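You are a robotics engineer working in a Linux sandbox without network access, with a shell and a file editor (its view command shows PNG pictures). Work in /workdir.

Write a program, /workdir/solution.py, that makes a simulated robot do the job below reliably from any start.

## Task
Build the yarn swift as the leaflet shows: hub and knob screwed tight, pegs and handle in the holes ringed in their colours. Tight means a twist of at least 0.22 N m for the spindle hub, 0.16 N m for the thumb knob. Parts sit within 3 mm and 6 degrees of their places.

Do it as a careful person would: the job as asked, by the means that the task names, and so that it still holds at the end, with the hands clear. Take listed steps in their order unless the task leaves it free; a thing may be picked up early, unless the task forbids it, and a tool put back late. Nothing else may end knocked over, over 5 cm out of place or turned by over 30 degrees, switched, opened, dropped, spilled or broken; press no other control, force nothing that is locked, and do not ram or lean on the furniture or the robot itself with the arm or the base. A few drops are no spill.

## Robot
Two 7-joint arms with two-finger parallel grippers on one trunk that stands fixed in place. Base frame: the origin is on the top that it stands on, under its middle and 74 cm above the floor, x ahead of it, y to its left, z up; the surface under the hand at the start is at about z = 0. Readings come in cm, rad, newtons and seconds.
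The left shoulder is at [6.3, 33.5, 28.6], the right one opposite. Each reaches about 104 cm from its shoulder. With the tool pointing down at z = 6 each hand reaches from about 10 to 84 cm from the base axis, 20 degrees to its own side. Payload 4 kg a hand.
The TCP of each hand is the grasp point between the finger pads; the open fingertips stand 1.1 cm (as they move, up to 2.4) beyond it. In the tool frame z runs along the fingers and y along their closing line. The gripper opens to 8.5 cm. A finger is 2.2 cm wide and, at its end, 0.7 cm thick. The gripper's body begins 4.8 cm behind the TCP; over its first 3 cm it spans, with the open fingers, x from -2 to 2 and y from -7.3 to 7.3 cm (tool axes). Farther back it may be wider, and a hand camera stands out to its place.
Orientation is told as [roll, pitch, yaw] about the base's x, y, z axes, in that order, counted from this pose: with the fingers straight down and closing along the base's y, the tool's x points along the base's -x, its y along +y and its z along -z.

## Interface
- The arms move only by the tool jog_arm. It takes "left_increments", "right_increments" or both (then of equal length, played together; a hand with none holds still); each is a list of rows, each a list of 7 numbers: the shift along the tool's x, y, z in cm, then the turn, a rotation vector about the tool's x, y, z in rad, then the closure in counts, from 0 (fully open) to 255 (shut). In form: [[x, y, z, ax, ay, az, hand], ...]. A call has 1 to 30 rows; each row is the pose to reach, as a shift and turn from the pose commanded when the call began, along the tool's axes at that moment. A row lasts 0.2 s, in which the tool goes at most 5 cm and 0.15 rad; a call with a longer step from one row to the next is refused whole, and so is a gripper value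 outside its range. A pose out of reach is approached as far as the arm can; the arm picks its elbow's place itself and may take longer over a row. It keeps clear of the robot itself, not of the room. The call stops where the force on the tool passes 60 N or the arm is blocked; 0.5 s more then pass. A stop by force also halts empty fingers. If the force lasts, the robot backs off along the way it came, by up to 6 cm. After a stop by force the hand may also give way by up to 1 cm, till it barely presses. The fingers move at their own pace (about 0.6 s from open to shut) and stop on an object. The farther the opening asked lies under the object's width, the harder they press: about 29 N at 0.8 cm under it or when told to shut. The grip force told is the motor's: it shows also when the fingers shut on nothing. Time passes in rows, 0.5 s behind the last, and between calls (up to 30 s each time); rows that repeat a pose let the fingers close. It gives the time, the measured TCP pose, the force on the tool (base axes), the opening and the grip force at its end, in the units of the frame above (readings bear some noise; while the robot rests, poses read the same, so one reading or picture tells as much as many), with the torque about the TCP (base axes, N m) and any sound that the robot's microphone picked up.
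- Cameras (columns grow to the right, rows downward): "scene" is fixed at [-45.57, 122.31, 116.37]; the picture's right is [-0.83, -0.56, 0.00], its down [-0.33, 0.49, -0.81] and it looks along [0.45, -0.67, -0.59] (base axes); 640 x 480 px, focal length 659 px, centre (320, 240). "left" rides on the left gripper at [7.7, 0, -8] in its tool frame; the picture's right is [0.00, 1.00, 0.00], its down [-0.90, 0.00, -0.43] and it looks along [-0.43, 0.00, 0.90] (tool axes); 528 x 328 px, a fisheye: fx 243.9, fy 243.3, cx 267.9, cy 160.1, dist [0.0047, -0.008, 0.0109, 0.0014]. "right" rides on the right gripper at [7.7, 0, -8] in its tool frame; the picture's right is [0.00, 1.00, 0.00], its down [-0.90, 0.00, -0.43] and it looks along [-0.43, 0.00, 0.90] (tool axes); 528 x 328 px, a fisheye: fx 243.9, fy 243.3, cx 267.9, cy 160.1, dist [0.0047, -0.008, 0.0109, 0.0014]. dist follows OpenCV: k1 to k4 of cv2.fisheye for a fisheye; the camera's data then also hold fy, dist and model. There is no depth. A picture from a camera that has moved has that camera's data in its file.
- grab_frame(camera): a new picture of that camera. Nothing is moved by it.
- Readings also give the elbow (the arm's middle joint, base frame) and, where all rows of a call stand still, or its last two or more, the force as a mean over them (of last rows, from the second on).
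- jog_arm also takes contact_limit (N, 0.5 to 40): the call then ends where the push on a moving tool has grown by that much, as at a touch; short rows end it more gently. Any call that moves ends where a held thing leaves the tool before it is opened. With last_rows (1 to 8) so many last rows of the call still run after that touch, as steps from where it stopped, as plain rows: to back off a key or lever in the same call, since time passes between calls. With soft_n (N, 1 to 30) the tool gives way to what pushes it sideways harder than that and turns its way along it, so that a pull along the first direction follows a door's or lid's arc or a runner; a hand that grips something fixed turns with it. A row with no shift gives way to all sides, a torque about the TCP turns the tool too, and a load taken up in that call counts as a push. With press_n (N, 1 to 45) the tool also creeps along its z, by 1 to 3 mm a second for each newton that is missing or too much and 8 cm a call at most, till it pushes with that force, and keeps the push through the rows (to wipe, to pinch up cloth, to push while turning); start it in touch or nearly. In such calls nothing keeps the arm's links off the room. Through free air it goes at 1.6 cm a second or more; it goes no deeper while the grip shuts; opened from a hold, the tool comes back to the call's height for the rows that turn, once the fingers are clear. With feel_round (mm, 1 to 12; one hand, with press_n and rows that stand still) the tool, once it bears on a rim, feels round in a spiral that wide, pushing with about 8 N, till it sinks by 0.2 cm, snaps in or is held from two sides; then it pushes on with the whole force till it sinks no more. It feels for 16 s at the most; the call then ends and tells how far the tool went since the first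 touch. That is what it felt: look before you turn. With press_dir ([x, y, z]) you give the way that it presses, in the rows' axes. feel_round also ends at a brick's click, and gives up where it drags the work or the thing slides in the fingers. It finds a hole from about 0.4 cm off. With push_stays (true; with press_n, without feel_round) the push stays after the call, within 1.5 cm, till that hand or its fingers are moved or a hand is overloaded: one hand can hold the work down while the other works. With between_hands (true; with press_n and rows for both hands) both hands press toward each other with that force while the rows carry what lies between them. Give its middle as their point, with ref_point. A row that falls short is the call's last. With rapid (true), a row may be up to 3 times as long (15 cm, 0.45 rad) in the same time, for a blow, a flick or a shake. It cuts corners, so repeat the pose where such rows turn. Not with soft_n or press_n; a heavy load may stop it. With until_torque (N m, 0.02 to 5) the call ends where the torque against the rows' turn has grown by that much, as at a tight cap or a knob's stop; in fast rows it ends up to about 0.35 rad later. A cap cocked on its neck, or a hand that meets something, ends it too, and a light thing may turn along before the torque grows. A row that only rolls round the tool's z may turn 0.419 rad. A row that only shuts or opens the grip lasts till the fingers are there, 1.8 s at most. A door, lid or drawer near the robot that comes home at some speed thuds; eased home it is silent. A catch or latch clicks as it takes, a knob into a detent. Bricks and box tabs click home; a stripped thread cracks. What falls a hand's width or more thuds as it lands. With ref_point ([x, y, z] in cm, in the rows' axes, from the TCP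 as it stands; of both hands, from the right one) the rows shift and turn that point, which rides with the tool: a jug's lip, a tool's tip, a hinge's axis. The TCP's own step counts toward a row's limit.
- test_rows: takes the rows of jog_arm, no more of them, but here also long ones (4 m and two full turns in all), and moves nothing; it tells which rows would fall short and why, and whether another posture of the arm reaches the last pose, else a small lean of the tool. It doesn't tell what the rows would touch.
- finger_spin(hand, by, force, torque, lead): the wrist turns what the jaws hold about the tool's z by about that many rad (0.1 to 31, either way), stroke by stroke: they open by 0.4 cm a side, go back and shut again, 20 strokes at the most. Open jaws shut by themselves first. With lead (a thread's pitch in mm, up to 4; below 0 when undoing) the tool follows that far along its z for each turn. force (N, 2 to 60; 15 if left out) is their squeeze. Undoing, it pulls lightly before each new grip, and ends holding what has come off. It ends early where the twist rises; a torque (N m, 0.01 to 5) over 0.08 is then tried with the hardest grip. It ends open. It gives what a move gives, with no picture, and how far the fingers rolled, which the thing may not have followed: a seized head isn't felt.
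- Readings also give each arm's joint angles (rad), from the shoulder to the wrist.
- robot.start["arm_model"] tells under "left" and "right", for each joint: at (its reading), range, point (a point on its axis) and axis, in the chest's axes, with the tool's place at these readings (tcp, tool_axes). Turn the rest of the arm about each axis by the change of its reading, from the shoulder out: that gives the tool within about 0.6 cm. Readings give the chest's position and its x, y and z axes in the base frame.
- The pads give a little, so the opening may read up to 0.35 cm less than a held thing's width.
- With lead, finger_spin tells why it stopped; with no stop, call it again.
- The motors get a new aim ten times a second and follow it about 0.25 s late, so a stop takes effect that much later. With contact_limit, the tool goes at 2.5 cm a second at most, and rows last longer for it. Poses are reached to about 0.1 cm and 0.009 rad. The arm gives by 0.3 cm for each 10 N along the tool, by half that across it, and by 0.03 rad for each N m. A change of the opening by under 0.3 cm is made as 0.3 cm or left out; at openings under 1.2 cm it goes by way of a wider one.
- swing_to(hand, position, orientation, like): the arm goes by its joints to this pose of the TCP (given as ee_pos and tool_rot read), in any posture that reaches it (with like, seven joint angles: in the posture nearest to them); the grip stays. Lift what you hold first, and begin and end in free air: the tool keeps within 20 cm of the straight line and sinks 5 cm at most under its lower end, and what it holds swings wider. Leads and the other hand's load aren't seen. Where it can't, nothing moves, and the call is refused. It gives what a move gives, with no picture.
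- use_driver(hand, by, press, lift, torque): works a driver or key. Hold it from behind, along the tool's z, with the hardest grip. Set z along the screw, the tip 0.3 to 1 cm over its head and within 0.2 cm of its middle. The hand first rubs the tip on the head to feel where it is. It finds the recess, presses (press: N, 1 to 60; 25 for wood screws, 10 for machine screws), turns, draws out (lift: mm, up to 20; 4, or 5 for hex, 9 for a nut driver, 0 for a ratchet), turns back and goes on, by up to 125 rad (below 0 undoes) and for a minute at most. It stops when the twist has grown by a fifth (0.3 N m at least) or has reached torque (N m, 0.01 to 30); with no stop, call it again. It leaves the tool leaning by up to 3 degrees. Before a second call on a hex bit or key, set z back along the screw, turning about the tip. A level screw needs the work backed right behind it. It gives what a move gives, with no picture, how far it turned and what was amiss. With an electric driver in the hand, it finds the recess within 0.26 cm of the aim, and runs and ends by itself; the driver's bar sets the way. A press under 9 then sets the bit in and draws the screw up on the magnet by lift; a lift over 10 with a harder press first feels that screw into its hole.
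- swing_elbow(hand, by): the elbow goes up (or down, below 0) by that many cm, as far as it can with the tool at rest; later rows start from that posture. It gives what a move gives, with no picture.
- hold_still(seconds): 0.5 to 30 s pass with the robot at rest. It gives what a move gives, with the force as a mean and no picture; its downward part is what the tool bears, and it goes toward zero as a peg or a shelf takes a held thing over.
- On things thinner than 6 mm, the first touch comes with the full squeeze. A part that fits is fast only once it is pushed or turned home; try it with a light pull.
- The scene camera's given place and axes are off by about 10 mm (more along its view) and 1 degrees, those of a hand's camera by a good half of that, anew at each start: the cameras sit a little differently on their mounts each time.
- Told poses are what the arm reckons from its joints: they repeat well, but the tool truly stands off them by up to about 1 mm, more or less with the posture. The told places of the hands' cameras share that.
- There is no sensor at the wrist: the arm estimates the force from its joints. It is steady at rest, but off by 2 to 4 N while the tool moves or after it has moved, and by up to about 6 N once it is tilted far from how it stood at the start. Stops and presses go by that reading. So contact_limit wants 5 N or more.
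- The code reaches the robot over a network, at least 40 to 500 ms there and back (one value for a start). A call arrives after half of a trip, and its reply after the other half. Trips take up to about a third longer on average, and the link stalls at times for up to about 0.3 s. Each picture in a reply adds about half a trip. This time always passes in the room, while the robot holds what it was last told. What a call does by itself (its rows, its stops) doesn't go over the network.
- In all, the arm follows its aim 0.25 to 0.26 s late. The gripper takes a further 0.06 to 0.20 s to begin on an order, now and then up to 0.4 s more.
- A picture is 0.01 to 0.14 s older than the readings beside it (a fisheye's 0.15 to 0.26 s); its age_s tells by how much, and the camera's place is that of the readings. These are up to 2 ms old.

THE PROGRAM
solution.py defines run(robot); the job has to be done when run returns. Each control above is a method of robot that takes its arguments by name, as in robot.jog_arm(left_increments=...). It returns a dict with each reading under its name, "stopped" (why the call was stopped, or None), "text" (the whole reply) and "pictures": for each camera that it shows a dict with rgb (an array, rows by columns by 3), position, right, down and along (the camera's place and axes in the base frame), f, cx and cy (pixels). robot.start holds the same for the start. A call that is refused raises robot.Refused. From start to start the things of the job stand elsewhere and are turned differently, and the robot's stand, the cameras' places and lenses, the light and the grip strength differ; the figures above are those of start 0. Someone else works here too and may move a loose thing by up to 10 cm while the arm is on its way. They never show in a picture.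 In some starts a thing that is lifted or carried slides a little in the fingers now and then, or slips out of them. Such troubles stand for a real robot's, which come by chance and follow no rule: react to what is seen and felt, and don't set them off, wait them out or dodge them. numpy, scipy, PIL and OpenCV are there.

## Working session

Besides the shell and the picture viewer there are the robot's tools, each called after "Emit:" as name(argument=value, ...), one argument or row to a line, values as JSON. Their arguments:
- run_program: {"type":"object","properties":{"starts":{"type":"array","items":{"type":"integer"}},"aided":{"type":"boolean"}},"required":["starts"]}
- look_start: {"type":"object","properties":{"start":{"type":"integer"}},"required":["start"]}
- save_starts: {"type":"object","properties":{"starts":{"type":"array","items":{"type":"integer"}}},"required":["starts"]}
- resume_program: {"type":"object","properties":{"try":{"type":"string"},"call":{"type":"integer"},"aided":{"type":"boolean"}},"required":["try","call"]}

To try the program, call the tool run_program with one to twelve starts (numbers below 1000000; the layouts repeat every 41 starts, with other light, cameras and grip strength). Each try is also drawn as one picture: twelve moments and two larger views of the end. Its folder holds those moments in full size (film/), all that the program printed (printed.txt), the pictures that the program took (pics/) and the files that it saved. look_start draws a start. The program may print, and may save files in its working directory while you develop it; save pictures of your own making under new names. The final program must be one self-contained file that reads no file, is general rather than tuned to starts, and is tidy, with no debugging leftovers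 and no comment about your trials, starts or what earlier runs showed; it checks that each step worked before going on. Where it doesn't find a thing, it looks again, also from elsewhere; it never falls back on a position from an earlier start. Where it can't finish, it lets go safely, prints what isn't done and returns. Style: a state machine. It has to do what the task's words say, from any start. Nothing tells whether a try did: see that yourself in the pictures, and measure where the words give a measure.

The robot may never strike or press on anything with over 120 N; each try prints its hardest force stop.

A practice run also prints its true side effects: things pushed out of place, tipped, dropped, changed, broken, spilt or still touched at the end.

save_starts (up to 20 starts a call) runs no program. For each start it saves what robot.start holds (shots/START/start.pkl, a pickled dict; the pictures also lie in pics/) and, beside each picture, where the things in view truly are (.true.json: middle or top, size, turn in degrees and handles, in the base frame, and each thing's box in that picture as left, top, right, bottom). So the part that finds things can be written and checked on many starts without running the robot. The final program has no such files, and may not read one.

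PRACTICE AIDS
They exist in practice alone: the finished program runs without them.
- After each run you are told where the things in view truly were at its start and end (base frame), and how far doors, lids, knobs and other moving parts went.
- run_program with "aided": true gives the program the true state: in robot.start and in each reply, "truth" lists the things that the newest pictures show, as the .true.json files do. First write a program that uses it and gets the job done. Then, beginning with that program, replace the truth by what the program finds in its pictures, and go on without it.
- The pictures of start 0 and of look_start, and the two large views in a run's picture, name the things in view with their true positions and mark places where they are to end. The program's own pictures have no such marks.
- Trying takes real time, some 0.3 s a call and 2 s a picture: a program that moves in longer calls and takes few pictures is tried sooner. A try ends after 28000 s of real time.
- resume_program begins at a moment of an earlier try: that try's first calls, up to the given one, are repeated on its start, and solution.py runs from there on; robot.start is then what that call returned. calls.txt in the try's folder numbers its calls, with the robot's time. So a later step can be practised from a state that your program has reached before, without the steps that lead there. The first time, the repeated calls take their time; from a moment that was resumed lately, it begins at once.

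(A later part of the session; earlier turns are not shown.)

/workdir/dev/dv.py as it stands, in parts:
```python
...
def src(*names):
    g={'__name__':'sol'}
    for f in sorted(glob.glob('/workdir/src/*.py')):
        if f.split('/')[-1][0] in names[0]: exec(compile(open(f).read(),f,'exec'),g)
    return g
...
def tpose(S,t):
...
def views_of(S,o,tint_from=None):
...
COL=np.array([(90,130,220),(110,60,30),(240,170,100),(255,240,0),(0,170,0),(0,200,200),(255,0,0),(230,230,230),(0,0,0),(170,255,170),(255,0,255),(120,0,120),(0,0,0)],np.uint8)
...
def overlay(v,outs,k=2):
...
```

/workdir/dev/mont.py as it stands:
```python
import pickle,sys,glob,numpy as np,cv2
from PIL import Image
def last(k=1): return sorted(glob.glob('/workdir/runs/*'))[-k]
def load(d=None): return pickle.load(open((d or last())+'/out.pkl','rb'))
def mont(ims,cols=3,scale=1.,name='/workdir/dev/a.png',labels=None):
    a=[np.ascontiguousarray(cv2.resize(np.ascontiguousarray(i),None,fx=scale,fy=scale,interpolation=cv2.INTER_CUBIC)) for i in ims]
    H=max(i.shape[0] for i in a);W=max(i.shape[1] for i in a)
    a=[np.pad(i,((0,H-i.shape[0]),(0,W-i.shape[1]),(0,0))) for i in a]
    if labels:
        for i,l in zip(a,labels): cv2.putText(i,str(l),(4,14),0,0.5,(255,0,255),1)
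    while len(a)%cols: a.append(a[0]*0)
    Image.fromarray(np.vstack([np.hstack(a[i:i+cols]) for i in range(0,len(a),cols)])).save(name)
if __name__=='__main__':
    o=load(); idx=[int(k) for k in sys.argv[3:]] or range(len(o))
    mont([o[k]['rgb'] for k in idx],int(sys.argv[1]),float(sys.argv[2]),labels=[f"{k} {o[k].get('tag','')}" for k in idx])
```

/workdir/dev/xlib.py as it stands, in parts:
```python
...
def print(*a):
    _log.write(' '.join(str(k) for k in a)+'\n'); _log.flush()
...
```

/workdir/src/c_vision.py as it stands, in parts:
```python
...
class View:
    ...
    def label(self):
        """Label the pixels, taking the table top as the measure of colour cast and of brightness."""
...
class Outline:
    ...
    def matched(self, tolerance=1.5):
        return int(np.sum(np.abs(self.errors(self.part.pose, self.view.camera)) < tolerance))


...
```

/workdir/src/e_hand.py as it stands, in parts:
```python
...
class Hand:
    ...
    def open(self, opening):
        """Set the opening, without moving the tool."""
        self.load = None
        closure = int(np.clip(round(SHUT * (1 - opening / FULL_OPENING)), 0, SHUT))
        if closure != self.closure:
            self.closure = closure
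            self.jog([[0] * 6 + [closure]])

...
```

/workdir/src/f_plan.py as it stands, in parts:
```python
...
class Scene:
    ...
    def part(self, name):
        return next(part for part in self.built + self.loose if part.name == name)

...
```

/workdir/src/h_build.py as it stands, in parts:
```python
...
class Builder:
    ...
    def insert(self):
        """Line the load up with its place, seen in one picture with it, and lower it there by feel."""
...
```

Emit:
resume_program(
  try="019_start0",
  call=119,
  aided=true,
)

```text
start 0: the program ran to its end; ended at 309 s after 53 calls; force stops 0; side effects: swift hub is still touched; picture: runs/020_start0/film.png
truly, at the start (base frame, cm): studded foot bar middle [25.3, -2.8, 2.1], turned -14.0 degrees; cross foot bar middle [31.9, 12.0, 1.4], turned -162.0 degrees; bearing ring middle [50.9, 36.4, 0.4], turned 87.0 degrees; bearing ring middle [17.7, 36.9, 0.4], turned 12.0 degrees; lower arm middle [35.7, 29.6, 1.1], turned 179.0 degrees; upper arm middle [28.6, -20.1, 1.1], turned -16.0 degrees; skein peg middle [28.7, -31.2, 5.8], turned 2.0 degrees; skein peg middle [33.2, -31.1, 5.8], turned 2.0 degrees; skein peg middle [37.7, -30.9, 5.8], turned 2.0 degrees; skein peg middle [42.2, -30.8, 5.8], turned 2.0 degrees; winding handle middle [17.9, -33.0, 2.7], turned 123.0 degrees; spindle hub middle [40.5, 43.2, 1.8], turned 40.0 degrees; thumb knob middle [24.0, -41.6, 1.2], turned 84.0 degrees; yarn swift leaflet middle [65.6, 1.3, 13.3], turned -87.0 degrees; peg block middle [33.2, -31.1, 1.2], turned -88.0 degrees
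truly, at the end (base frame, cm): studded foot bar middle [33.6, -1.4, 2.1], turned -16.0 degrees; cross foot bar middle [33.6, -1.4, 1.4], turned -106.0 degrees; bearing ring middle [50.9, 36.4, 0.4], turned 87.0 degrees; bearing ring middle [17.7, 36.9, 0.4], turned 12.0 degrees; lower arm middle [35.7, 29.6, 1.1], turned 179.0 degrees; upper arm middle [28.6, -20.1, 1.1], turned -16.0 degrees; skein peg middle [28.7, -31.2, 5.8], turned 2.0 degrees; skein peg middle [33.2, -31.1, 5.8], turned 2.0 degrees; skein peg middle [37.7, -30.9, 5.8], turned 2.0 degrees; skein peg middle [42.2, -30.8, 5.8], turned 2.0 degrees; winding handle middle [17.9, -33.0, 2.7], turned 123.0 degrees; spindle hub middle [33.6, -1.4, 7.3], turned -9.0 degrees; thumb knob middle [24.0, -41.6, 1.2], turned 84.0 degrees; peg block middle [33.2, -31.1, 1.2], turned -88.0 degrees; yarn swift leaflet middle [65.6, 1.3, 13.3], turned -87.0 degrees
```

```bash
cd /workdir; cat $(ls -d runs/* | tail -1)/log.txt | cut -c1-200
```

```text
start t=222.0 left p=[33.47, -1.62, 7.02] r=[0.002, 0.03, -2.318] F=[-0.2, 0.3, 0.6] T=[-0.01, 0.02, 0.14] w=3.59 gf=28.9 q7=-1.943
      ['stopped in row 7 (left hand): contact']
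   T studded foot bar [33.6, -1.5, 2.1] 0.0 0 [0.0, 4.1] {}
   T spindle hub [33.6, -1.6, 7.4] 171.0 0 [3.4, 11.4] {}
roll t=225.5 left p=[33.52, -1.65, 6.91] r=[-0.031, 0.012, 2.665] F=[-2.9, 4.4, 13.8] T=[0.03, -0.08, 0.14] w=3.59 gf=28.7 q7=-0.92
   T studded foot bar [33.6, -1.6, 2.1] 0.0 0 [0.0, 4.1] {}
   T spindle hub [33.6, -1.6, 7.4] 96.0 0 [3.4, 11.4] {}
roll t=229.0 left p=[33.52, -1.66, 6.79] r=[-0.019, -0.028, 1.365] F=[-3.1, 4.4, 13.3] T=[-0.19, -0.2, 0.05] w=3.59 gf=29.3 q7=0.154
   T studded foot bar [33.6, -1.6, 2.1] 0.0 0 [0.0, 4.1] {}
   T spindle hub [33.6, -1.6, 7.4] 22.0 0 [3.4, 11.4] {}
roll t=232.4 left p=[33.5, -1.66, 6.67] r=[0.025, -0.028, 0.066] F=[-1.4, 4.3, 11.7] T=[-0.17, -0.06, -0.03] w=3.59 gf=29.5 q7=1.288
   T studded foot bar [33.6, -1.6, 2.1] 0.0 0 [0.0, 4.1] {}
   T spindle hub [33.6, -1.6, 7.4] -53.0 0 [3.3, 11.4] {}
open t=234.8 left p=[33.5, -1.65, 6.67] r=[0.024, -0.026, 0.066] F=[0.1, 1.6, -1.9] T=[-0.15, -0.13, -0.05] w=4.89 gf=0.0 q7=1.29
   T spindle hub [33.6, -1.6, 7.4] -53.0 0 [3.4, 11.3] {}
back t=240.3 left p=[33.5, -1.63, 6.57] r=[0.003, 0.031, -2.311] F=[-1.0, 0.9, 2.0] T=[-0.25, -0.26, 0.1] w=4.89 gf=0.0 q7=-0.969
   T spindle hub [33.6, -1.6, 7.4] 99.0 0 [3.4, 11.4] {}
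grip t=242.9 left p=[33.51, -1.68, 6.57] r=[0.0, 0.037, -2.313] F=[-0.1, 1.9, 3.6] T=[-0.23, -0.02, 0.06] w=3.59 gf=28.5 q7=-0.976
   T spindle hub [33.6, -1.6, 7.4] 99.0 0 [3.4, 11.4] {}
roll t=246.4 left p=[33.5, -1.77, 6.54] r=[-0.03, 0.016, 2.672] F=[-4.4, 1.7, 12.5] T=[-0.25, -0.27, 0.12] w=3.59 gf=29.0 q7=0.058
   T studded foot bar [33.6, -1.6, 2.1] 0.0 2 [0.0, 4.2] {}
   T spindle hub [33.6, -1.8, 7.4] 25.0 2 [3.3, 11.5] {}
roll t=249.8 left p=[33.59, -1.82, 6.53] r=[-0.004, -0.017, 1.366] F=[-1.2, 1.9, 13.2] T=[-0.41, 0.63, 0.04] w=3.59 gf=28.8 q7=1.042
   T studded foot bar [33.6, -1.7, 2.1] 0.0 2 [0.0, 4.2] {}
   T spindle hub [33.6, -1.9, 7.4] -50.0 3 [3.3, 11.5] {}
roll t=253.3 left p=[33.69, -1.81, 6.51] r=[0.016, 0.002, 0.072] F=[2.6, -1.0, 14.7] T=[-0.33, 1.03, -0.11] w=3.59 gf=28.5 q7=1.998
   T studded foot bar [33.6, -1.7, 2.1] 0.0 2 [0.0, 4.2] {}
   T spindle hub [33.6, -1.9, 7.4] -124.0 2 [3.3, 11.4] {}
open t=255.9 left p=[33.68, -1.78, 6.54] r=[0.014, 0.0, 0.072] F=[-0.8, 0.9, 1.5] T=[-0.23, -0.25, -0.14] w=4.89 gf=0.3 q7=1.997
   T spindle hub [33.6, -1.8, 7.4] -124.0 2 [3.3, 11.4] {}
back t=261.6 left p=[33.55, -1.66, 6.57] r=[0.0, 0.035, -2.316] F=[0.9, 0.9, 3.7] T=[-0.09, 0.02, -0.06] w=4.89 gf=0.1 q7=-0.82
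   T spindle hub [33.5, -1.6, 7.4] 74.0 0 [3.4, 11.4] {}
grip t=264.3 left p=[33.51, -1.62, 6.54] r=[0.0, 0.031, -2.316] F=[1.7, 0.6, 5.4] T=[0.04, 0.21, -0.09] w=3.56 gf=29.2 q7=-0.819
   T spindle hub [33.5, -1.6, 7.4] 74.0 0 [3.4, 11.4] {}
roll t=267.9 left p=[33.5, -1.76, 6.54] r=[-0.026, 0.016, 2.665] F=[-1.1, -0.7, 5.2] T=[-0.31, -0.09, -0.06] w=3.56 gf=28.8 q7=0.286
   T studded foot bar [33.5, -1.6, 2.1] 0.0 1 [0.0, 4.2] {}
   T spindle hub [33.5, -1.8, 7.4] 0.0 2 [3.4, 11.4] {}
roll t=271.6 left p=[33.47, -1.68, 6.53] r=[-0.002, -0.021, 1.369] F=[1.3, -0.1, 2.8] T=[-0.22, 0.32, 0.1] w=3.56 gf=28.7 q7=1.292
   T studded foot bar [33.5, -1.5, 2.1] 1.0 3 [0.0, 4.2] {}
   T spindle hub [33.5, -1.7, 7.4] -74.0 3 [3.3, 11.5] {}
roll t=275.1 left p=[33.52, -1.68, 6.5] r=[0.023, -0.007, 0.066] F=[1.3, 1.9, 4.5] T=[-0.32, 0.65, 0.01] w=3.56 gf=28.8 q7=2.238
   T studded foot bar [33.5, -1.5, 2.1] 1.0 2 [0.0, 4.2] {}
   T spindle hub [33.5, -1.7, 7.4] -146.0 2 [3.3, 11.4] {}
open t=277.4 left p=[33.51, -1.66, 6.51] r=[0.021, -0.005, 0.061] F=[0.1, 0.8, -0.7] T=[-0.08, -0.22, -0.03] w=4.84 gf=0.1 q7=2.244
   T spindle hub [33.5, -1.7, 7.4] -146.0 2 [3.3, 11.4] {}
back t=283.2 left p=[33.51, -1.59, 6.83] r=[0.002, 0.035, -2.314] F=[0.0, 1.4, -0.4] T=[-0.19, -0.06, 0.14] w=4.84 gf=0.0 q7=-0.764
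   T spindle hub [33.5, -1.4, 7.3] -146.0 0 [3.3, 11.3] {}
grip t=285.6 left p=[33.49, -1.56, 6.85] r=[0.0, 0.033, -2.319] F=[-0.5, 2.8, 0.2] T=[-0.22, -0.03, 0.16] w=3.59 gf=28.7 q7=-0.759
   T spindle hub [33.5, -1.5, 7.3] -146.0 0 [3.3, 11.3] {}
roll t=289.0 left p=[33.53, -1.63, 6.87] r=[-0.03, 0.01, 2.667] F=[-1.4, 0.5, -1.2] T=[-0.15, -0.24, 0.01] w=3.59 gf=29.0 q7=0.407
   T studded foot bar [33.6, -1.5, 2.1] 0.0 2 [0.0, 4.2] {}
   T spindle hub [33.6, -1.7, 7.3] 140.0 2 [3.3, 11.4] {}
roll t=293.3 left p=[33.52, -1.57, 6.78] r=[-0.016, -0.03, 1.363] F=[0.6, 0.8, -1.1] T=[-0.16, 0.0, 0.05] w=3.56 gf=28.8 q7=1.518
   T studded foot bar [33.5, -1.5, 2.1] -1.0 0 [0.0, 4.1] {}
   T spindle hub [33.5, -1.5, 7.3] 66.0 0 [3.3, 11.3] {}
roll t=296.9 left p=[33.55, -1.62, 6.86] r=[0.026, -0.028, 0.063] F=[-1.6, 0.9, -0.8] T=[-0.19, -0.43, -0.03] w=3.56 gf=29.9 q7=2.531
   T studded foot bar [33.6, -1.5, 2.1] -16.0 2 [0.0, 4.3] {}
   T spindle hub [33.5, -1.6, 7.3] -9.0 2 [3.3, 11.4] {}
open t=299.8 left p=[33.53, -1.63, 6.83] r=[0.026, -0.028, 0.065] F=[-1.8, 0.0, 0.6] T=[-0.01, -0.41, 0.01] w=4.89 gf=0.0 q7=2.529
   T spindle hub [33.6, -1.4, 7.2] -8.0 0 [3.3, 11.2] {}
back t=306.0 left p=[33.57, -1.62, 7.12] r=[-0.004, 0.035, -2.314] F=[0.6, 0.0, -0.4] T=[0.0, 0.07, 0.07] w=4.89 gf=0.0 q7=-0.759
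   T spindle hub [33.6, -1.4, 7.2] -8.0 0 [3.3, 11.2] {}
grip t=308.1 left p=[33.54, -1.59, 7.16] r=[-0.004, 0.035, -2.314] F=[-1.1, 1.4, 1.0] T=[-0.13, -0.12, 0.08] w=3.51 gf=28.3 q7=-0.757
   T spindle hub [33.6, -1.4, 7.3] -9.0 0 [3.3, 11.2] {}
```

```bash
cd /workdir; ls runs/019_start0/film; python3 - <<'E'
import sys; sys.path.insert(0,'dev')
from mont import *
for r in ('020_start0','019_start0'):
  for p in load('runs/'+r)[-40::2]:
    st=p['st']; print(round(st['time_s']),st['left_elbow'],st['left_joint angles'],st['left_ee_pos'])
import glob
f=sorted(glob.glob('runs/019_start0/film/*'))
mont([np.array(Image.open(k).convert('RGB')) for k in (f[7],f[8],f[9],f[10])],2)
E
grep -n "stopped\|TROUBLE" runs/019_start12/log.txt | grep -v "as much as" | cut -c1-250 | head -30
```

```text
00_0s.png
01_22s.png
02_61s.png
03_84s.png
04_106s.png
05_145s.png
06_206s.png
07_260s.png
08_327s.png
09_410s.png
10_572s.png
11_668s.png
222 [24.1, 15.61, 62.29] [0.789, 0.642, -0.19, 1.836, 0.227, 0.688, -1.943] [33.47, -1.62, 7.02]
229 [34.03, 21.71, 57.91] [0.407, 0.812, -0.817, 1.822, 0.803, 0.885, 0.154] [33.52, -1.66, 6.79]
235 [38.6, 23.9, 53.62] [0.297, 0.948, -1.065, 1.815, 1.005, 1.051, 1.29] [33.5, -1.65, 6.67]
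243 [7.59, 1.1, 56.0] [1.548, 0.848, 1.007, 1.866, -0.85, 0.935, -0.976] [33.51, -1.68, 6.57]
250 [18.91, 10.99, 62.01] [1.061, 0.648, 0.225, 1.838, -0.19, 0.684, 1.042] [33.59, -1.82, 6.53]
256 [24.71, 15.4, 61.91] [0.777, 0.66, -0.187, 1.822, 0.192, 0.689, 1.997] [33.68, -1.78, 6.54]
264 [4.47, -2.5, 51.1] [1.641, 0.991, 1.246, 1.871, -1.035, 1.119, -0.819] [33.51, -1.62, 6.54]
272 [14.79, 7.59, 60.9] [1.262, 0.686, 0.527, 1.85, -0.464, 0.744, 1.292] [33.47, -1.68, 6.53]
277 [20.49, 12.31, 62.2] [0.981, 0.644, 0.106, 1.836, -0.075, 0.679, 2.244] [33.51, -1.66, 6.51]
286 [3.2, -4.11, 48.2] [1.676, 1.07, 1.365, 1.871, -1.107, 1.229, -0.759] [33.49, -1.56, 6.85]
293 [9.89, 3.64, 58.38] [1.463, 0.771, 0.848, 1.861, -0.716, 0.853, 1.518] [33.52, -1.57, 6.78]
300 [14.78, 8.1, 61.32] [1.253, 0.672, 0.492, 1.852, -0.4, 0.724, 2.529] [33.53, -1.63, 6.83]
308 [3.01, -4.4, 47.61] [1.681, 1.087, 1.393, 1.864, -1.114, 1.258, -0.757] [33.54, -1.59, 7.16]
4 [7.2, 33.12, 70.59] [0.347, 0.026, -0.031, 1.408, 0.002, 1.703, 1.573] [35.96, 21.01, 43.95]
10 [7.4, 32.97, 70.61] [0.363, 0.031, -0.014, 1.401, -0.002, 1.712, 0.007] [35.97, 20.97, 43.99]
15 [7.4, 32.97, 70.61] [0.379, 0.03, 0.007, 1.401, -0.003, 1.71, -1.562] [36.08, 21.03, 44.03]
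31 [19.32, 15.69, 64.61] [0.941, 0.546, -0.183, 1.939, 0.152, 0.668, -2.152] [25.34, -2.87, 9.02]
41 [27.9, 23.3, 63.21] [0.449, 0.618, -0.939, 1.855, 0.599, 0.979, 0.122] [25.3, -2.89, 15.03]
61 [1.7, 36.69, 70.31] [-2.251, 0.147, -1.344, 1.642, 0.143, 1.466, 1.239] [21.84, 60.66, 36.19]
71 [1.7, 36.69, 70.31] [-2.251, 0.147, -1.344, 1.642, 0.143, 1.466, 1.239] [21.84, 60.66, 36.19]
84 [1.7, 36.69, 70.31] [-2.251, 0.147, -1.344, 1.642, 0.143, 1.466, 1.239] [21.84, 60.66, 36.19]
104 [1.71, 36.58, 70.31] [-2.251, 0.147, -1.344, 1.642, 0.141, 1.466, 1.239] [21.84, 60.65, 36.19]
125 [1.71, 36.61, 70.3] [-2.251, 0.147, -1.342, 1.642, 0.141, 1.466, 1.239] [21.84, 60.66, 36.19]
138 [1.71, 36.61, 70.3] [-2.251, 0.147, -1.342, 1.642, 0.141, 1.466, 1.239] [21.84, 60.66, 36.19]
160 [22.71, 57.81, 58.11] [-0.958, 0.798, -0.445, 1.93, -0.265, 1.056, -0.628] [35.05, 37.28, 9.75]
185 [25.4, 2.32, 49.9] [1.025, 1.037, 0.209, 1.374, 0.436, 1.29, -2.463] [45.75, 9.03, 5.07]
201 [27.61, 23.19, 63.3] [0.447, 0.602, -0.11, 1.74, 0.086, 0.805, -1.957] [45.98, 9.88, 10.6]
217 [23.8, 16.7, 63.12] [0.764, 0.613, -0.213, 1.826, 0.211, 0.726, -1.922] [33.46, -1.71, 8.64]
295 [7.09, -0.42, 54.2] [1.564, 0.904, 1.11, 1.869, -0.967, 1.037, 0.232] [33.57, -1.66, 6.54]
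300 [8.2, 0.81, 55.61] [1.529, 0.862, 1.031, 1.866, -0.908, 0.983, 0.501] [33.6, -1.68, 6.54]
600 [13.89, -6.01, 42.28] [1.398, 1.223, 1.314, 1.293, -1.169, 1.443, -1.002] [44.11, -11.95, 6.57]
620 [13.21, -6.19, 42.02] [1.415, 1.23, 1.332, 1.299, -1.161, 1.429, -1.018] [44.3, -11.77, 6.57]
639 [12.8, -6.3, 42.08] [1.426, 1.229, 1.323, 1.292, -1.127, 1.414, -1.035] [44.29, -11.69, 6.55]
80: 349.7    | ["left joints allow a turn about the tool's z of: [2.793, -5.934]", 'stopped in row 25 (left hand): the torque grew by the amount asked'] z 6.5 F [-0.6  0.5 -0.1]
109: 592.6    | ["left joints allow a turn about the tool's z of: [3.665, -4.887]", 'stopped in row 17 (left hand): the torque grew by the amount asked'] z 6.51 F [-1.2  1.9  0.9]
126: 617.5 TROUBLE SCREW the spindle hub doesn't get tight
133: 629.7 TROUBLE SET_DOWN the spindle hub met something 3.1 cm above the table
140: 640.0 TROUBLE SET_DOWN the spindle hub met something 3.1 cm above the table
145: 650.2    | ["left joints allow a turn about the tool's z of: [5.76, -2.269]", 'stops so far: 1, the hardest at 64 N', 'stopped in row 2 (left hand): the force on the tool passed its limit at 64 N (the readings are from after the stop)'] z 6.58 F
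147: 650.2 TROUBLE SET_DOWN the spindle hub met something 3.2 cm above the table
154: 660.5 TROUBLE SET_DOWN the spindle hub met something 3.2 cm above the table
159: 670.8    | ["left joints allow a turn about the tool's z of: [5.76, -2.269]", 'stops so far: 2, the hardest at 64 N', 'stopped in row 2 (left hand): the force on the tool passed its limit at 64 N (the readings are from after the stop)'] z 6.57 F
161: 670.8 TROUBLE SET_DOWN the spindle hub met something 3.2 cm above the table
166: 681.4    | ["left joints allow a turn about the tool's z of: [5.76, -2.269]", 'stops so far: 3, the hardest at 64 N', 'stopped in row 3 (left hand): the force on the tool passed its limit at 62 N (the readings are from after the stop)'] z 6.57 F
168: 681.4 TROUBLE SET_DOWN the spindle hub met something 3.2 cm above the table
175: 691.6 TROUBLE SET_DOWN the spindle hub met something 3.1 cm above the table
180: 701.9    | ["left joints allow a turn about the tool's z of: [5.76, -2.269]", 'stops so far: 4, the hardest at 64 N', 'stopped in row 2 (left hand): the force on the tool passed its limit at 61 N (the readings are from after the stop)'] z 6.57 F
182: 701.9 TROUBLE SET_DOWN the spindle hub met something 3.1 cm above the table
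```

View /workdir/dev/a.png

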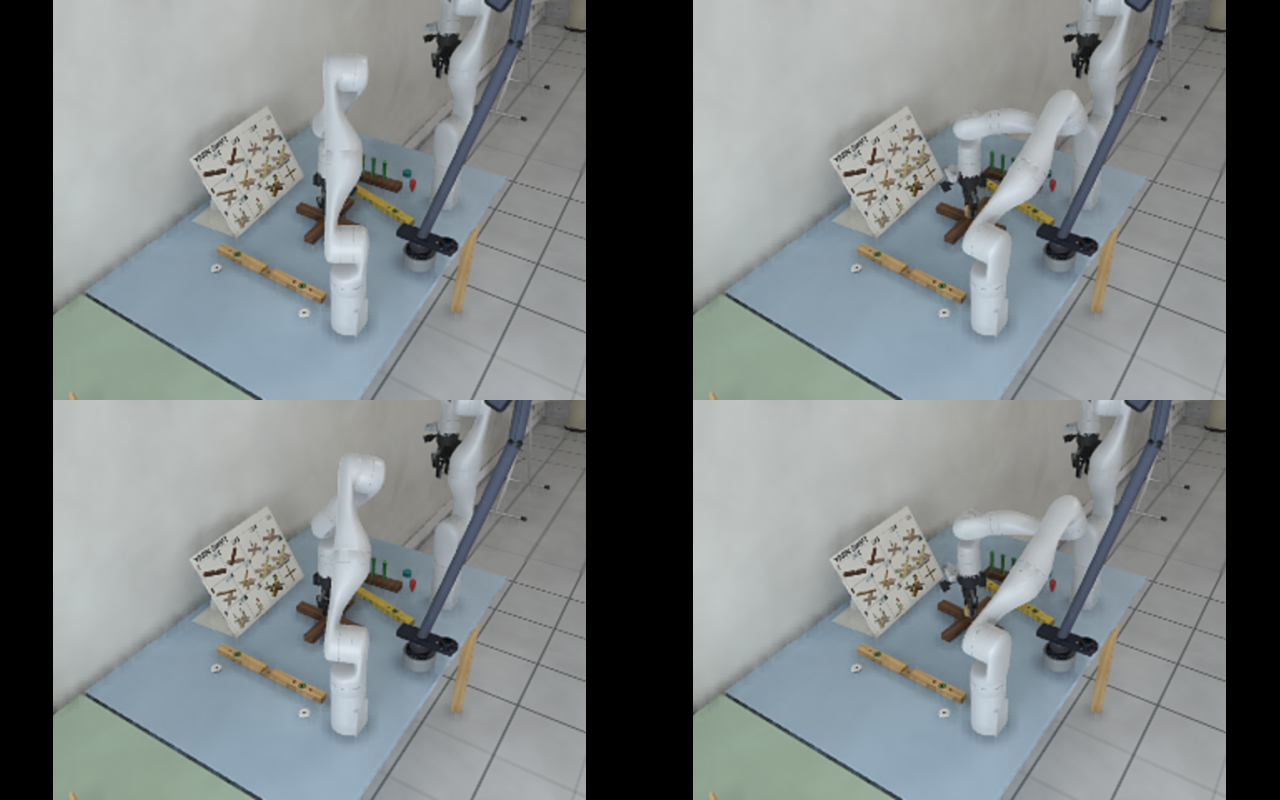

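```bash
cd /workdir; cp dev/keep.py solution.py; cat > dev/lg.sh <<'E'
#!/bin/bash
# lg.sh run [from to]
grep -v "stroke\|tighten\|^ *[0-9.]* *\[('" /workdir/runs/$1/log.txt | sed -e "s/\"[a-z]* joints allow a turn about the tool's z of: [^\"]*\", //" -e "s/the force on the tool changed by as much as was asked/contact/" -e 's/ tilt 0.0\/0//g' -e 's/  */ /g' | grep -v "stopped in row.*contact" | awk -v a=${2:-0} -v b=${3:-99999} '$1>=a && $1<=b' | cut -c1-200
E
chmod +x dev/lg.sh; dev/lg.sh 019_start28 14 420
```

```text
 63.1 mount left [-0.05 -0.9 -0.24] [-0.48 -0.05 0.29] 0.93
 63.1 mount right [-0.08 0.1 -1.11] [ 0.01 -0.18 0.27] 0.93
 63.1 SEARCH studded foot bar
 63.1 CHOOSE_SITE studded foot bar
 63.1 site 29.0 13.5 60.0 cost 2.2 
 63.1 PLAN studded foot bar
 63.1 try studded foot bar right 0.4 from [ 1.06 57.68 2.79 2.77 0. 0. ] to [ 1.12 48.39 2.79 3.07 0. 0. ] open 5.4 True True
 63.1 PICK studded foot bar
 71.5 confirm studded foot bar matched 0.96 like 0.99 sight 0.84 moved [-0.08 0.02] [studded [ 0.03 0. -0.05] y-0.5]
 76.4 grasp off [0.02 0.06 0.01]
 79.8 CARRY studded foot bar
 82.7 SET_DOWN studded foot bar
 82.7 hold 1.96 1.96 slid [-0.05 0.03 0.04] -0.56 [studded [ 0.07 -0.06 -0.07] y-0.4 tilt 0.5/0]
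 87.1 set down -0.04
 90.3 confirm studded foot bar matched 0.98 like 0.99 sight 0.86 moved [0.01 0.03] [studded [-0.03 -0.03 -0.05] y0.0]
 90.3 BUILT studded foot bar
 90.3 PLAN cross foot bar
 99.3 try cross foot bar left 1.92 from [ 0.79 28.54 3. 3.08 -0.26 0. ] to [-0.73 25.46 3. 3.35 -0.26 0. ] open 5.4 True True
 99.3 PICK cross foot bar
 105.3 confirm cross foot bar matched 0.95 like 0.91 sight 0.56 moved [-0.13 -0.18] [cross [ 0.04 -0.03 -0.05] y-0.1]
 110.2 grasp off [-0.02 -0.04 0.02]
 113.2 CARRY cross foot bar
 121.0 INSERT cross foot bar
 121.0 hold 1.97 1.97 slid [ 0.04 0.06 -0. ] -0.05 [cross [ 0.07 -0.09 -0.05] y0.1 tilt 0.1/0]
 121.0 swift matched 0.6 like 0.85 [studded [ 0.07 -0.15 -0.05] y0.0]
 123.1 hold 1.97 1.97 slid [ 0.01 -0. 0. ] 0.03 [cross [ 0.04 -0.09 0.01] y0.1 tilt 0.2/0]
 123.1 swift matched 0.48 like 0.85 [studded [ 0.06 -0.14 -0.05] y0.1]
 123.1 swift matched 0.48 like 0.85 [studded [ 0.04 -0.16 -0.05] y0.1]
 123.1 swift matched 0.31 like 0.77 [studded [ 0.91 1.37 -0.05] y-0.0]
 123.1 swift matched 0.49 like 0.85 [studded [ 0.04 -0.15 -0.05] y0.1]
 123.1 TROUBLE INSERT the swift isn't where it stood
 123.1 RECOVER cross foot bar
 126.6 CARRY cross foot bar
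 132.1 SET_DOWN cross foot bar
 132.1 hold 1.34 1.34 slid [-0.01 -0.08 -0.05] -0.01 [cross [ 0.06 -0.02 0.08] y-0.1 tilt 0.2/0]
 136.7 set down 0.05
 139.9 confirm cross foot bar matched 0.97 like 0.98 sight 0.56 moved [-0. 0.03] [cross [ 0.1 -0.01 -0.05] y-0.0]
 139.9 PLAN cross foot bar
 139.9 try cross foot bar left 1.35 from [-0.49 43.09 3. 2.06 -0.26 0. ] to [-0.68 25.19 3. 3.28 -0.26 0. ] open 5.4 True True
 139.9 PICK cross foot bar
 143.5 confirm cross foot bar matched 0.97 like 0.98 sight 0.56 moved [ 0. -0.03] [cross [ 0.11 -0.04 -0.05] y-0.0]
 148.4 grasp off [ 0.03 -0.03 -0.07]
 151.9 CARRY cross foot bar
 157.2 INSERT cross foot bar
 157.2 hold 1.94 1.94 slid [ 0.02 0.04 -0.03] 0.01 [cross [ 0.03 -0.09 0.02] y0.1 tilt 0.2/0]
 157.2 swift matched 0.4 like 0.79 [studded [ 0.84 1.14 -0.05] y0.0]
 157.2 swift matched 0.32 like 0.84 [studded [-0.06 -0.07 -0.05] y1.2]
 157.2 swift matched 0.37 like 0.8 [studded [-0.31 0.07 -0.05] y2.8]
 157.2 swift matched 0.31 like 0.83 [studded [-0.24 0.01 -0.05] y2.5]
 157.2 TROUBLE INSERT the swift isn't where it stood
 157.2 RECOVER cross foot bar
 160.7 CARRY cross foot bar
 166.0 SET_DOWN cross foot bar
 166.0 hold 1.37 1.37 slid [-0.01 -0.1 -0.04] -0.11 [cross [ 0.02 -0.04 0.08] y0.2 tilt 0.4/0]
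 170.4 set down 0.07
 173.4 confirm cross foot bar matched 0.97 like 0.98 sight 0.56 moved [0.03 0.05] [cross [ 0.1 -0.01 -0.05] y0.2]
 173.4 PLAN cross foot bar
 173.4 try cross foot bar left 1.37 from [-0.49 43.16 3. 2.06 -0.26 0. ] to [-0.75 25.31 3. 3.4 -0.26 0. ] open 5.4 True True
 173.4 PICK cross foot bar
 177.1 confirm cross foot bar matched 0.97 like 0.97 sight 0.57 moved [-0.02 -0.02] [cross [ 0.08 -0.03 -0.05] y0.1]
 182.0 grasp off [-0.01 0.01 -0.04]
 185.0 CARRY cross foot bar
 190.3 INSERT cross foot bar
 190.3 hold 1.94 1.94 slid [-0.01 0.06 -0.05] 0.01 [cross [ 0.12 -0.11 -0.02] y-0.4 tilt 0.4/0]
 190.3 swift matched 0.39 like 0.82 [studded [-0.35 0.09 -0.05] y2.7]
 190.3 swift matched 0.18 like 0.84 [studded [-0.41 0.13 -0.05] y0.6]
 190.3 swift matched 0.32 like 0.76 [studded [ 0.37 2.09 -0.05] y0.2]
 190.3 swift matched 0.18 like 0.85 [studded [-0.4 0.13 -0.05] y0.3]
 190.3 TROUBLE INSERT the swift isn't where it stood
 190.3 RECOVER cross foot bar
 193.7 CARRY cross foot bar
 199.0 SET_DOWN cross foot bar
 199.0 hold 1.53 1.53 slid [ 0. -0.07 0.09] -4.61 [cross [0.01 0.08 0.01] y-0.6 tilt 4.5/5]
 203.6 set down 0.05
 206.8 confirm cross foot bar matched 0.99 like 0.98 sight 0.65 moved [ 0.01 -0.01] [cross [ 0.11 -0.01 -0.05] y-0.1]
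 206.8 PLAN cross foot bar
 206.8 try cross foot bar left 1.35 from [-0.49 43.09 3. 2.06 -0.26 0. ] to [-0.66 24.64 3. 3.3 -0.26 0. ] open 5.4 True True
 206.8 PICK cross foot bar
 210.3 confirm cross foot bar matched 0.97 like 0.97 sight 0.57 moved [-0.02 -0. ] [cross [ 0.09 -0.01 -0.05] y-0.1]
 215.1 grasp off [ 0.01 0.01 -0.02]
 218.6 CARRY cross foot bar
 223.9 INSERT cross foot bar
 223.9 hold 1.96 1.96 slid [ 0.01 0.05 -0.05] 0.05 [cross [ 0.04 -0.09 0. ] y0.3 tilt 0.3/0]
 223.9 swift matched 0.32 like 0.78 [studded [ 0.4 2.1 -0.05] y0.2]
 223.9 swift matched 0.18 like 0.84 [studded [-0.35 0.11 -0.05] y0.3]
 223.9 swift matched 0.3 like 0.63 [studded [-1.36 -0.97 -0.05] y0.1]
 223.9 swift matched 0.27 like 0.82 [studded [-0.44 0.12 -0.05] y1.4]
 223.9 TROUBLE INSERT the swift isn't where it stood
 223.9 RECOVER cross foot bar
 227.3 CARRY cross foot bar
 232.8 SET_DOWN cross foot bar
 232.8 hold 1.28 1.3 slid [-0.05 -0.08 -0.04] -0.25 [cross [0.02 0.03 0.01] y-0.3 tilt 0.2/0]
 237.4 set down 0.08
 240.6 confirm cross foot bar matched 0.96 like 0.98 sight 0.57 moved [0.07 0.01] [cross [ 0.06 -0.03 -0.05] y0.0]
 240.6 PLAN cross foot bar
 246.3 try spindle hub right 4.72 from [ 1.39 45.97 2.89 2. -0.61 -0. ] to [ 1.34 59.53 2.47 3.1 0.96 -0. ] open 5.38 True True
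 246.3 PICK cross foot bar
 257.1 confirm spindle hub matched 0.82 like 0.98 sight 1.0 moved [ 0.01 -0.03] [spindle [-0.12 -0.13 -0.03] tilt 90.0/90]
 262.0 grasp off [-0.01 0.02 -0.01]
 265.7 CARRY cross foot bar
 277.3 SET_DOWN cross foot bar
 277.3 hold 1.28 1.28 slid [-0.07 -0. -0.03] -0.06 [spindle [-0.03 0.01 -0.09] tilt 0.4/0]
 282.3 set down -0.12
 285.5 confirm spindle hub matched 0.65 like 0.81 sight 1.0 moved [0.02 0.04] [spindle [ 0.03 -0.02 -0. ] ]
 285.5 PLAN cross foot bar
 285.5 try cross foot bar right 0.94 from [ 0.86 55.28 2.79 3.84 0. 0. ] to [ 1.02 50.11 2.79 4.72 0. 0. ] open 5.4 True True
 285.5 PICK cross foot bar
 292.4 confirm cross foot bar matched 1.0 like 1.0 sight 0.77 moved [-0.09 0.07] [cross [-0.02 -0.01 -0.05] y0.1]
 297.5 grasp off [-0.06 -0.02 -0.06]
 300.8 CARRY cross foot bar
 306.1 INSERT cross foot bar
 306.1 hold 1.88 1.88 slid [0.01 0.01 0.06] -0.17 [cross [-0.04 -0.01 -0.08] y-0.2 tilt 0.3/0]
 306.1 swift matched 0.57 like 0.75 [studded [-0.9 -1.52 -0.05] y0.2]
 308.1 hold 1.96 1.96 slid [ 0.01 -0.01 -0.01] 0.18 [cross [ 0.02 0. -0.09] y0.3 tilt 0.3/0]
 308.1 swift matched 0.42 like 0.78 [studded [-0.83 -1.45 -0.05] y0.2]
 308.1 swift matched 0.74 like 0.82 [studded [-0.01 0. -0.05] y0.1]
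 310.2 over [-0.02 -0.07 3.11]
 313.2 lowered 0.87 [ 1.3 -1.1 1.2]
 331.1 | ['the right tool went since the first touch: [0.24, -0.28, -0.07]'] z 2.69 F [5.1 1.5 6.6]
 331.1 felt -0.14 [ 0.19 -0.19]
 331.1 CHECK cross foot bar
 334.7 swift matched 0.79 like 0.98 [studded [ 0.02 0.02 -0.05] y-0.5]
 334.7 sits cross foot bar [ 0. 0.01 -0.08] matched 1.0 like 0.68 0.67 [cross [ 0.03 0.03 -0.13] y-0.5 tilt 0.1/0]
 334.7 BUILT cross foot bar
 334.7 PLAN spindle hub
 334.7 try spindle hub right 0.24 from [ 1.34 60.72 3.6 3.62 -0. -0. ] to [ 1.11 51.91 7. 4.11 -0. -0. ] open 5.38 True True
 334.7 PICK spindle hub
 340.4 confirm spindle hub matched 0.78 like 0.88 sight 1.0 moved [-0.04 -0.03] [spindle [-0.01 -0.06 0. ] ]
 345.2 grasp off [0.01 0.08 0.05]
 348.0 CARRY spindle hub
 353.7 INSERT spindle hub
 353.7 hold 1.66 1.66 slid [-0.02 -0. 0.15] -0.74 [spindle [ 0.03 -0.01 -0.18] tilt 1.1/0]
 353.7 swift matched 0.93 like 0.81 [studded [ 0.06 -0.02 -0.05] y-0.5]
 355.9 hold 1.63 1.63 slid [-0.03 -0.02 0.05] -0.52 [spindle [ 0.01 -0.07 -0.25] tilt 0.7/1]
 355.9 swift matched 0.91 like 0.77 [studded [ 0.06 -0.01 -0.05] y-0.5]
 358.0 over [-0.01 0.01 0.97]
 360.1 lowered -0.13 [-0.6 0. 0.6]
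 360.1 SCREW spindle hub
```

```bash
cd /workdir; dev/lg.sh 019_start3 14 300; dev/lg.sh 019_start12 16 300
```

```text
 61.0 mount left [ 0.15 -0.02 -0.55] [-0.53 -0.48 0.71] 0.9
 61.0 mount right [ 0.09 -0.51 0.28] [-0.41 0.55 0.18] 0.9
 61.0 SEARCH studded foot bar
 61.0 CHOOSE_SITE studded foot bar
 61.0 site 27.5 -3.0 0.0 cost 2.34 
 61.0 PLAN studded foot bar
 61.0 try studded foot bar right 0.71 from [ 0.82 39.85 2.79 3.99 0. 0. ] to [ 1.03 34.99 2.79 2.11 0. 0. ] open 5.4 True True
 61.0 PICK studded foot bar
 71.8 confirm studded foot bar matched 0.97 like 0.99 sight 0.82 moved [-0.13 0.01] [studded [-0.1 -0.08 -0.05] y-0.4]
 76.1 grasp off [-0.07 -0.01 0.02]
 78.7 CARRY studded foot bar
 86.8 SET_DOWN studded foot bar
 86.8 hold 1.92 1.92 slid [0.03 0.1 0.07] -0.17 [studded [-0.06 -0.15 -0.07] y-0.4 tilt 0.3/0]
 91.1 set down -0.05
 94.1 confirm studded foot bar matched 0.97 like 0.95 sight 0.82 moved [-0.02 -0.01] [studded [-0.11 -0.07 -0.05] y0.0]
 94.1 BUILT studded foot bar
 94.1 PLAN cross foot bar
 94.1 try cross foot bar right 1.16 from [ 0.61 50.74 2.79 4.5 0. 0. ] to [ 0.86 33.07 2.79 3.85 0. 0. ] open 5.4 True True
 94.1 PICK cross foot bar
 100.1 confirm cross foot bar matched 0.98 like 1.0 sight 0.73 moved [-0.1 0.04] [cross [-0.07 0.03 -0.05] y0.1]
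 104.7 grasp off [ 0.05 -0.03 -0.1 ]
 108.0 CARRY cross foot bar
 111.5 INSERT cross foot bar
 111.5 hold 1.71 1.71 slid [-0.03 -0.02 0.19] -2.78 [cross [-0.03 -0.06 -0.13] y-0.0 tilt 2.7/3]
 111.5 swift matched 0.65 like 0.83 [studded [-0.09 -0.04 -0.05] y0.1]
 113.3 hold 1.88 1.88 slid [-0.07 -0. -0.03] -0.1 [cross [-0.06 -0.12 -0.11] y-0.0 tilt 0.3/1]
 113.3 swift matched 0.68 like 0.83 [studded [-0.1 -0.06 -0.05] y0.1]
 114.9 over [ 0.02 -0.02 3.02]
 118.4 lowered -0.12 [ 1.1 2.3 -0.4]
 118.4 CHECK cross foot bar
 121.4 swift matched 0.91 like 0.95 [studded [-0.06 -0.11 -0.05] y0.2]
 121.4 sits cross foot bar [ 0.01 0. -0.05] matched 0.99 like 0.85 0.65 [cross [-0.05 -0.12 -0.1 ] y-0.7 tilt 0.3/0]
 121.4 BUILT cross foot bar
 121.4 PLAN spindle hub
 121.4 try spindle hub right 2.57 from [ 1.3 69.13 2.59 3.38 0.96 -0. ] to [ 0.92 52.35 2.43 4.28 -0.61 -0. ] open 5.38 True True
 121.4 PICK spindle hub
 127.0 confirm spindle hub matched 0.83 like 1.0 sight 1.0 moved [-0.3 -0.08] [spindle [-0.16 -0.13 -0.03] tilt 90.0/90]
 131.4 grasp off [-0.02 -0.01 -0.03]
 134.0 CARRY spindle hub
 142.1 SET_DOWN spindle hub
 142.1 hold 1.37 1.37 slid [ 0.14 -0.04 0.1 ] -0.21 [spindle [ 0.06 -0.23 -0.02] tilt 0.4/0]
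 146.4 set down -0.01
 149.6 confirm spindle hub matched 0.8 like 1.0 sight 1.0 moved [-0.11 0.14] [spindle [-0.1 -0.15 0. ] ]
 149.6 PLAN spindle hub
 149.6 try spindle hub right 0.01 from [ 0.91 52.07 3.6 4.29 0. 0. ] to [ 0.95 37.02 7. 4.24 0. 0. ] open 5.38 True True
 149.6 PICK spindle hub
 153.4 confirm spindle hub matched 0.86 like 0.95 sight 1.0 moved [-0.09 0.08] [spindle [-0.19 -0.07 0. ] ]
 158.0 grasp off [ 0.01 0.05 -0.07]
 161.2 CARRY spindle hub
 164.7 INSERT spindle hub
 164.7 hold 1.6 1.61 slid [-0.29 -0.1 0.33] 1.04 [spindle [ 0.06 -0.35 -0.29] tilt 1.0/0]
 164.7 swift matched 0.82 like 0.82 [studded [-0.05 -0.16 -0.05] y0.1]
 166.8 hold 1.7 1.7 slid [ 0.01 0.02 -0.04] -0.44 [spindle [ 0.05 -0.31 -0.27] tilt 0.3/1]
 166.8 swift matched 0.83 like 0.82 [studded [-0.05 -0.14 -0.05] y0.1]
 168.6 over [0. 0.02 1.03]
 170.2 lowered 0.26 [-1.2 0.3 -2.3]
 173.3 | ['the right tool went since the first touch: [-0.1, 0.02, -0.51]', 'stopped in row 5 (right hand): it sank and bears again, or is held from two sides'] z 6.95 F [ 0.5 -0.3 -0.7]
 173.3 felt -0.28 [-0.08 -0. ]
 173.3 SCREW spindle hub
 174.4 | ['stopped in row 3 (right hand): the torque grew by the amount asked'] z 6.84 F [ 0.6 -0.2 -3.9]
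 190.8 | ['stopped in row 3 (right hand): the torque grew by the amount asked'] z 6.57 F [ 1.6 -0.6 -0.6]
 239.3 | ['stopped in row 9 (right hand): the torque grew by the amount asked'] z 6.57 F [-0.1 -0.3 -0.2]
 299.7 | ['stopped in row 6 (right hand): the torque grew by the amount asked'] z 6.56 F [-0.7 -2.7 -1.2]
 78.0 mount left [-0.03 -0.34 0.95] [-0.08 0.02 0.62] 0.92
 78.0 mount right [ 0.05 -0.02 -0.87] [-0.02 0.35 -0.25] 0.92
 78.0 SEARCH studded foot bar
 78.0 CHOOSE_SITE studded foot bar
 78.0 site 27.5 7.5 10.0 cost 1.5 
 78.0 PLAN studded foot bar
 78.0 try studded foot bar right 0.46 from [ 0.92 46.25 2.79 5.11 0. 0. ] to [ 1.15 43.79 2.79 2.17 0. 0. ] open 5.4 True True
 78.0 PICK studded foot bar
 85.2 confirm studded foot bar matched 0.99 like 0.99 sight 0.85 moved [-0.13 0.07] [studded [-0.21 -0.04 -0.05] y0.4]
 91.2 grasp off [ 0.02 0.07 -0.03]
 95.4 CARRY studded foot bar
 107.9 SET_DOWN studded foot bar
 107.9 hold 1.94 1.94 slid [-0.18 0.02 0.02] -0.4 [studded [-0.08 -0.04 -0.11] y-0.2 tilt 0.4/0]
 113.6 set down -0.02
 117.5 confirm studded foot bar matched 0.98 like 1.0 sight 0.85 moved [0.06 0.01] [studded [-0.08 -0.04 -0.05] y0.0]
 117.5 BUILT studded foot bar
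 117.5 PLAN cross foot bar
 117.5 try cross foot bar right 1.03 from [ 1.09 60.98 2.79 1.91 0. 0. ] to [ 1.01 42.09 2.79 3.88 0. 0. ] open 5.4 True True
 117.5 PICK cross foot bar
 123.9 confirm cross foot bar matched 0.94 like 0.75 sight 0.77 moved [-0.11 0.06] [cross [-0.14 -0.09 -0.05] y-0.0]
 130.0 grasp off [ 0.1 0.08 -0. ]
 134.2 CARRY cross foot bar
 143.6 INSERT cross foot bar
 143.6 hold 1.8 1.8 slid [ 0.04 -0.04 0.01] -0.16 [cross [-0.07 -0.01 -0.12] y0.1]
 143.6 swift matched 0.72 like 0.82 [studded [-0.12 -0.06 -0.05] y0.2]
 146.5 hold 1.89 1.89 slid [ 0. -0. 0.01] 0.01 [cross [-0.03 -0.02 -0.08] y0.1]
 146.5 swift matched 0.7 like 0.83 [studded [-0.14 -0.04 -0.05] y0.2]
 149.1 over [0.03 0.04 3.07]
 153.3 lowered -0.05 [ 1.9 -0.7 -2.6]
 153.3 CHECK cross foot bar
 157.1 swift matched 0.71 like 0.98 [studded [-0.13 -0.05 -0.05] y0.1]
 157.1 sits cross foot bar [-0. 0. -0.06] matched 1.0 like 0.68 0.64 [cross [-0.13 -0.05 -0.11] y0.1 tilt 0.1/0]
 157.1 BUILT cross foot bar
 157.1 PLAN spindle hub
 165.4 try spindle hub left 6.58 from [ 0.84 21.81 2.78 2.31 -0.79 -0. ] to [ 0.38 43.6 2.55 4.86 0.79 -0. ] open 5.38 True True
 165.4 PICK spindle hub
 171.5 confirm spindle hub matched 0.79 like 0.98 sight 1.0 moved [-0.37 0.32] [spindle [-0.12 -0.17 -0.03] tilt 90.0/90]
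 177.5 grasp off [-0.02 0.03 -0.05]
 181.5 CARRY spindle hub
 193.8 SET_DOWN spindle hub
 193.8 hold 1.72 1.72 slid [-0.12 -0.02 0.04] -0.74 [spindle [-0.01 0.02 -0.28] tilt 0.5/0]
 199.7 set down -0.2
 203.6 confirm spindle hub matched 0.98 like 0.9 sight 1.0 moved [-0.01 0. ] [spindle [-0.04 -0. 0. ] ]
 203.6 PLAN spindle hub
 203.6 try spindle hub left 0.01 from [ 0.4 43.42 3.6 4.83 -0. -0. ] to [-0.87 33.29 7. 4.79 -0. -0. ] open 5.38 True True
 203.6 PICK spindle hub
 210.2 confirm spindle hub matched 0.81 like 0.95 sight 1.0 moved [ 0.03 -0.01] [spindle [-0.02 -0.02 0. ] ]
 216.2 grasp off [ 0.06 -0.05 -0.02]
 220.3 CARRY spindle hub
 229.2 INSERT spindle hub
 229.2 hold 1.41 1.41 slid [-0.05 0.05 0.24] -1.04 [spindle [ 0.04 -0.09 -0.17] tilt 0.9/0]
 229.2 swift matched 0.86 like 0.83 [studded [-0.05 -0.1 -0.05] y0.1]
 232.2 hold 1.4 1.4 slid [-0.04 0.08 0.05] -0.7 [spindle [ 0.04 -0.08 -0.25] tilt 0.8/1]
 232.2 swift matched 0.75 like 0.84 [studded [-0.05 -0.07 -0.05] y-0.0]
 235.2 over [0.1 0.01 0.98]
 237.6 lowered -0.26 [ 1. 0.4 -0.1]
 237.6 SCREW spindle hub
```

```bash
cd /workdir; cat >> dev/dv.py <<'E'
import re
def run_views(S,run):
    """views of a run with the mounts from its log"""
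    o=load('/workdir/runs/'+run); H={}
    log=open('/workdir/runs/'+run+'/log.txt').read()
    _,H=views_of(S,o[:6])
    for h,f in H.items():
        m=re.findall(r'mount %s \[(.*?)\] \[(.*?)\]'%h,log)
        if m: f.correction=S['pose'](np.array(m[-1][0].split(),float),S['turn'](np.radians(np.array(m[-1][1].split(),float))))
    def at(t):
        out=[]
        for p in o:
            if abs(p['t']-t)<0.06:
                f=H[p['hand']]; f.opening=p['st'][p['hand']+'_width']
                if 'correction' in p: f.correction=p['correction']
                v=S['View'](p,f).label(); v.p=p; out.append(v)
        return out
    return o,H,at
def tparts(S,p):
    out=[]
    for t in p['truth']:
        if t['name'].replace('yarn swift leaflet','leaflet') in S['SHAPES']:
            n,T=tpose(S,t); out.append(S['Part'](n,T))
    return out
def mparts(S,p):
    return [S['Part'](n,T) for n,T in p['model']]
E
cat > dev/v1.py <<'E'
from dv import *
S=src('abcdefg'); o,H,at=run_views(S,sys.argv[1]); ims=[]
for t in map(float,sys.argv[3:]):
  for v in at(t):
    P=mparts(S,v.p) if 'model' in v.p else tparts(S,v.p)
    outs=[S['Outline'](v,p,[q for q in P if q is not p],0.3) for p in P if sys.argv[2] in p.name]
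    print(t,[(o_.part.name,o_.expected,len(o_.points),o_.matched()) for o_ in outs])
    ims+=[overlay(v,outs),cv2.resize(COL[v.labels],None,fx=2,fy=2,interpolation=0)]
mont(ims,2,0.75)
E
cd dev; python3 v1.py 019_start28 foot 123.1 157.2 306.1
```

```text
Traceback (most recent call last):
  File "/workdir/dev/v1.py", line 5, in <module>
    P=mparts(S,v.p) if 'model' in v.p else tparts(S,v.p)
      ~~~~~~^^^^^^^
  File "/workdir/dev/dv.py", line 78, in mparts
    return [S['Part'](n,T) for n,T in p['model']]
                               ^^^
ValueError: not enough values to unpack (expected 2, got 1)
```

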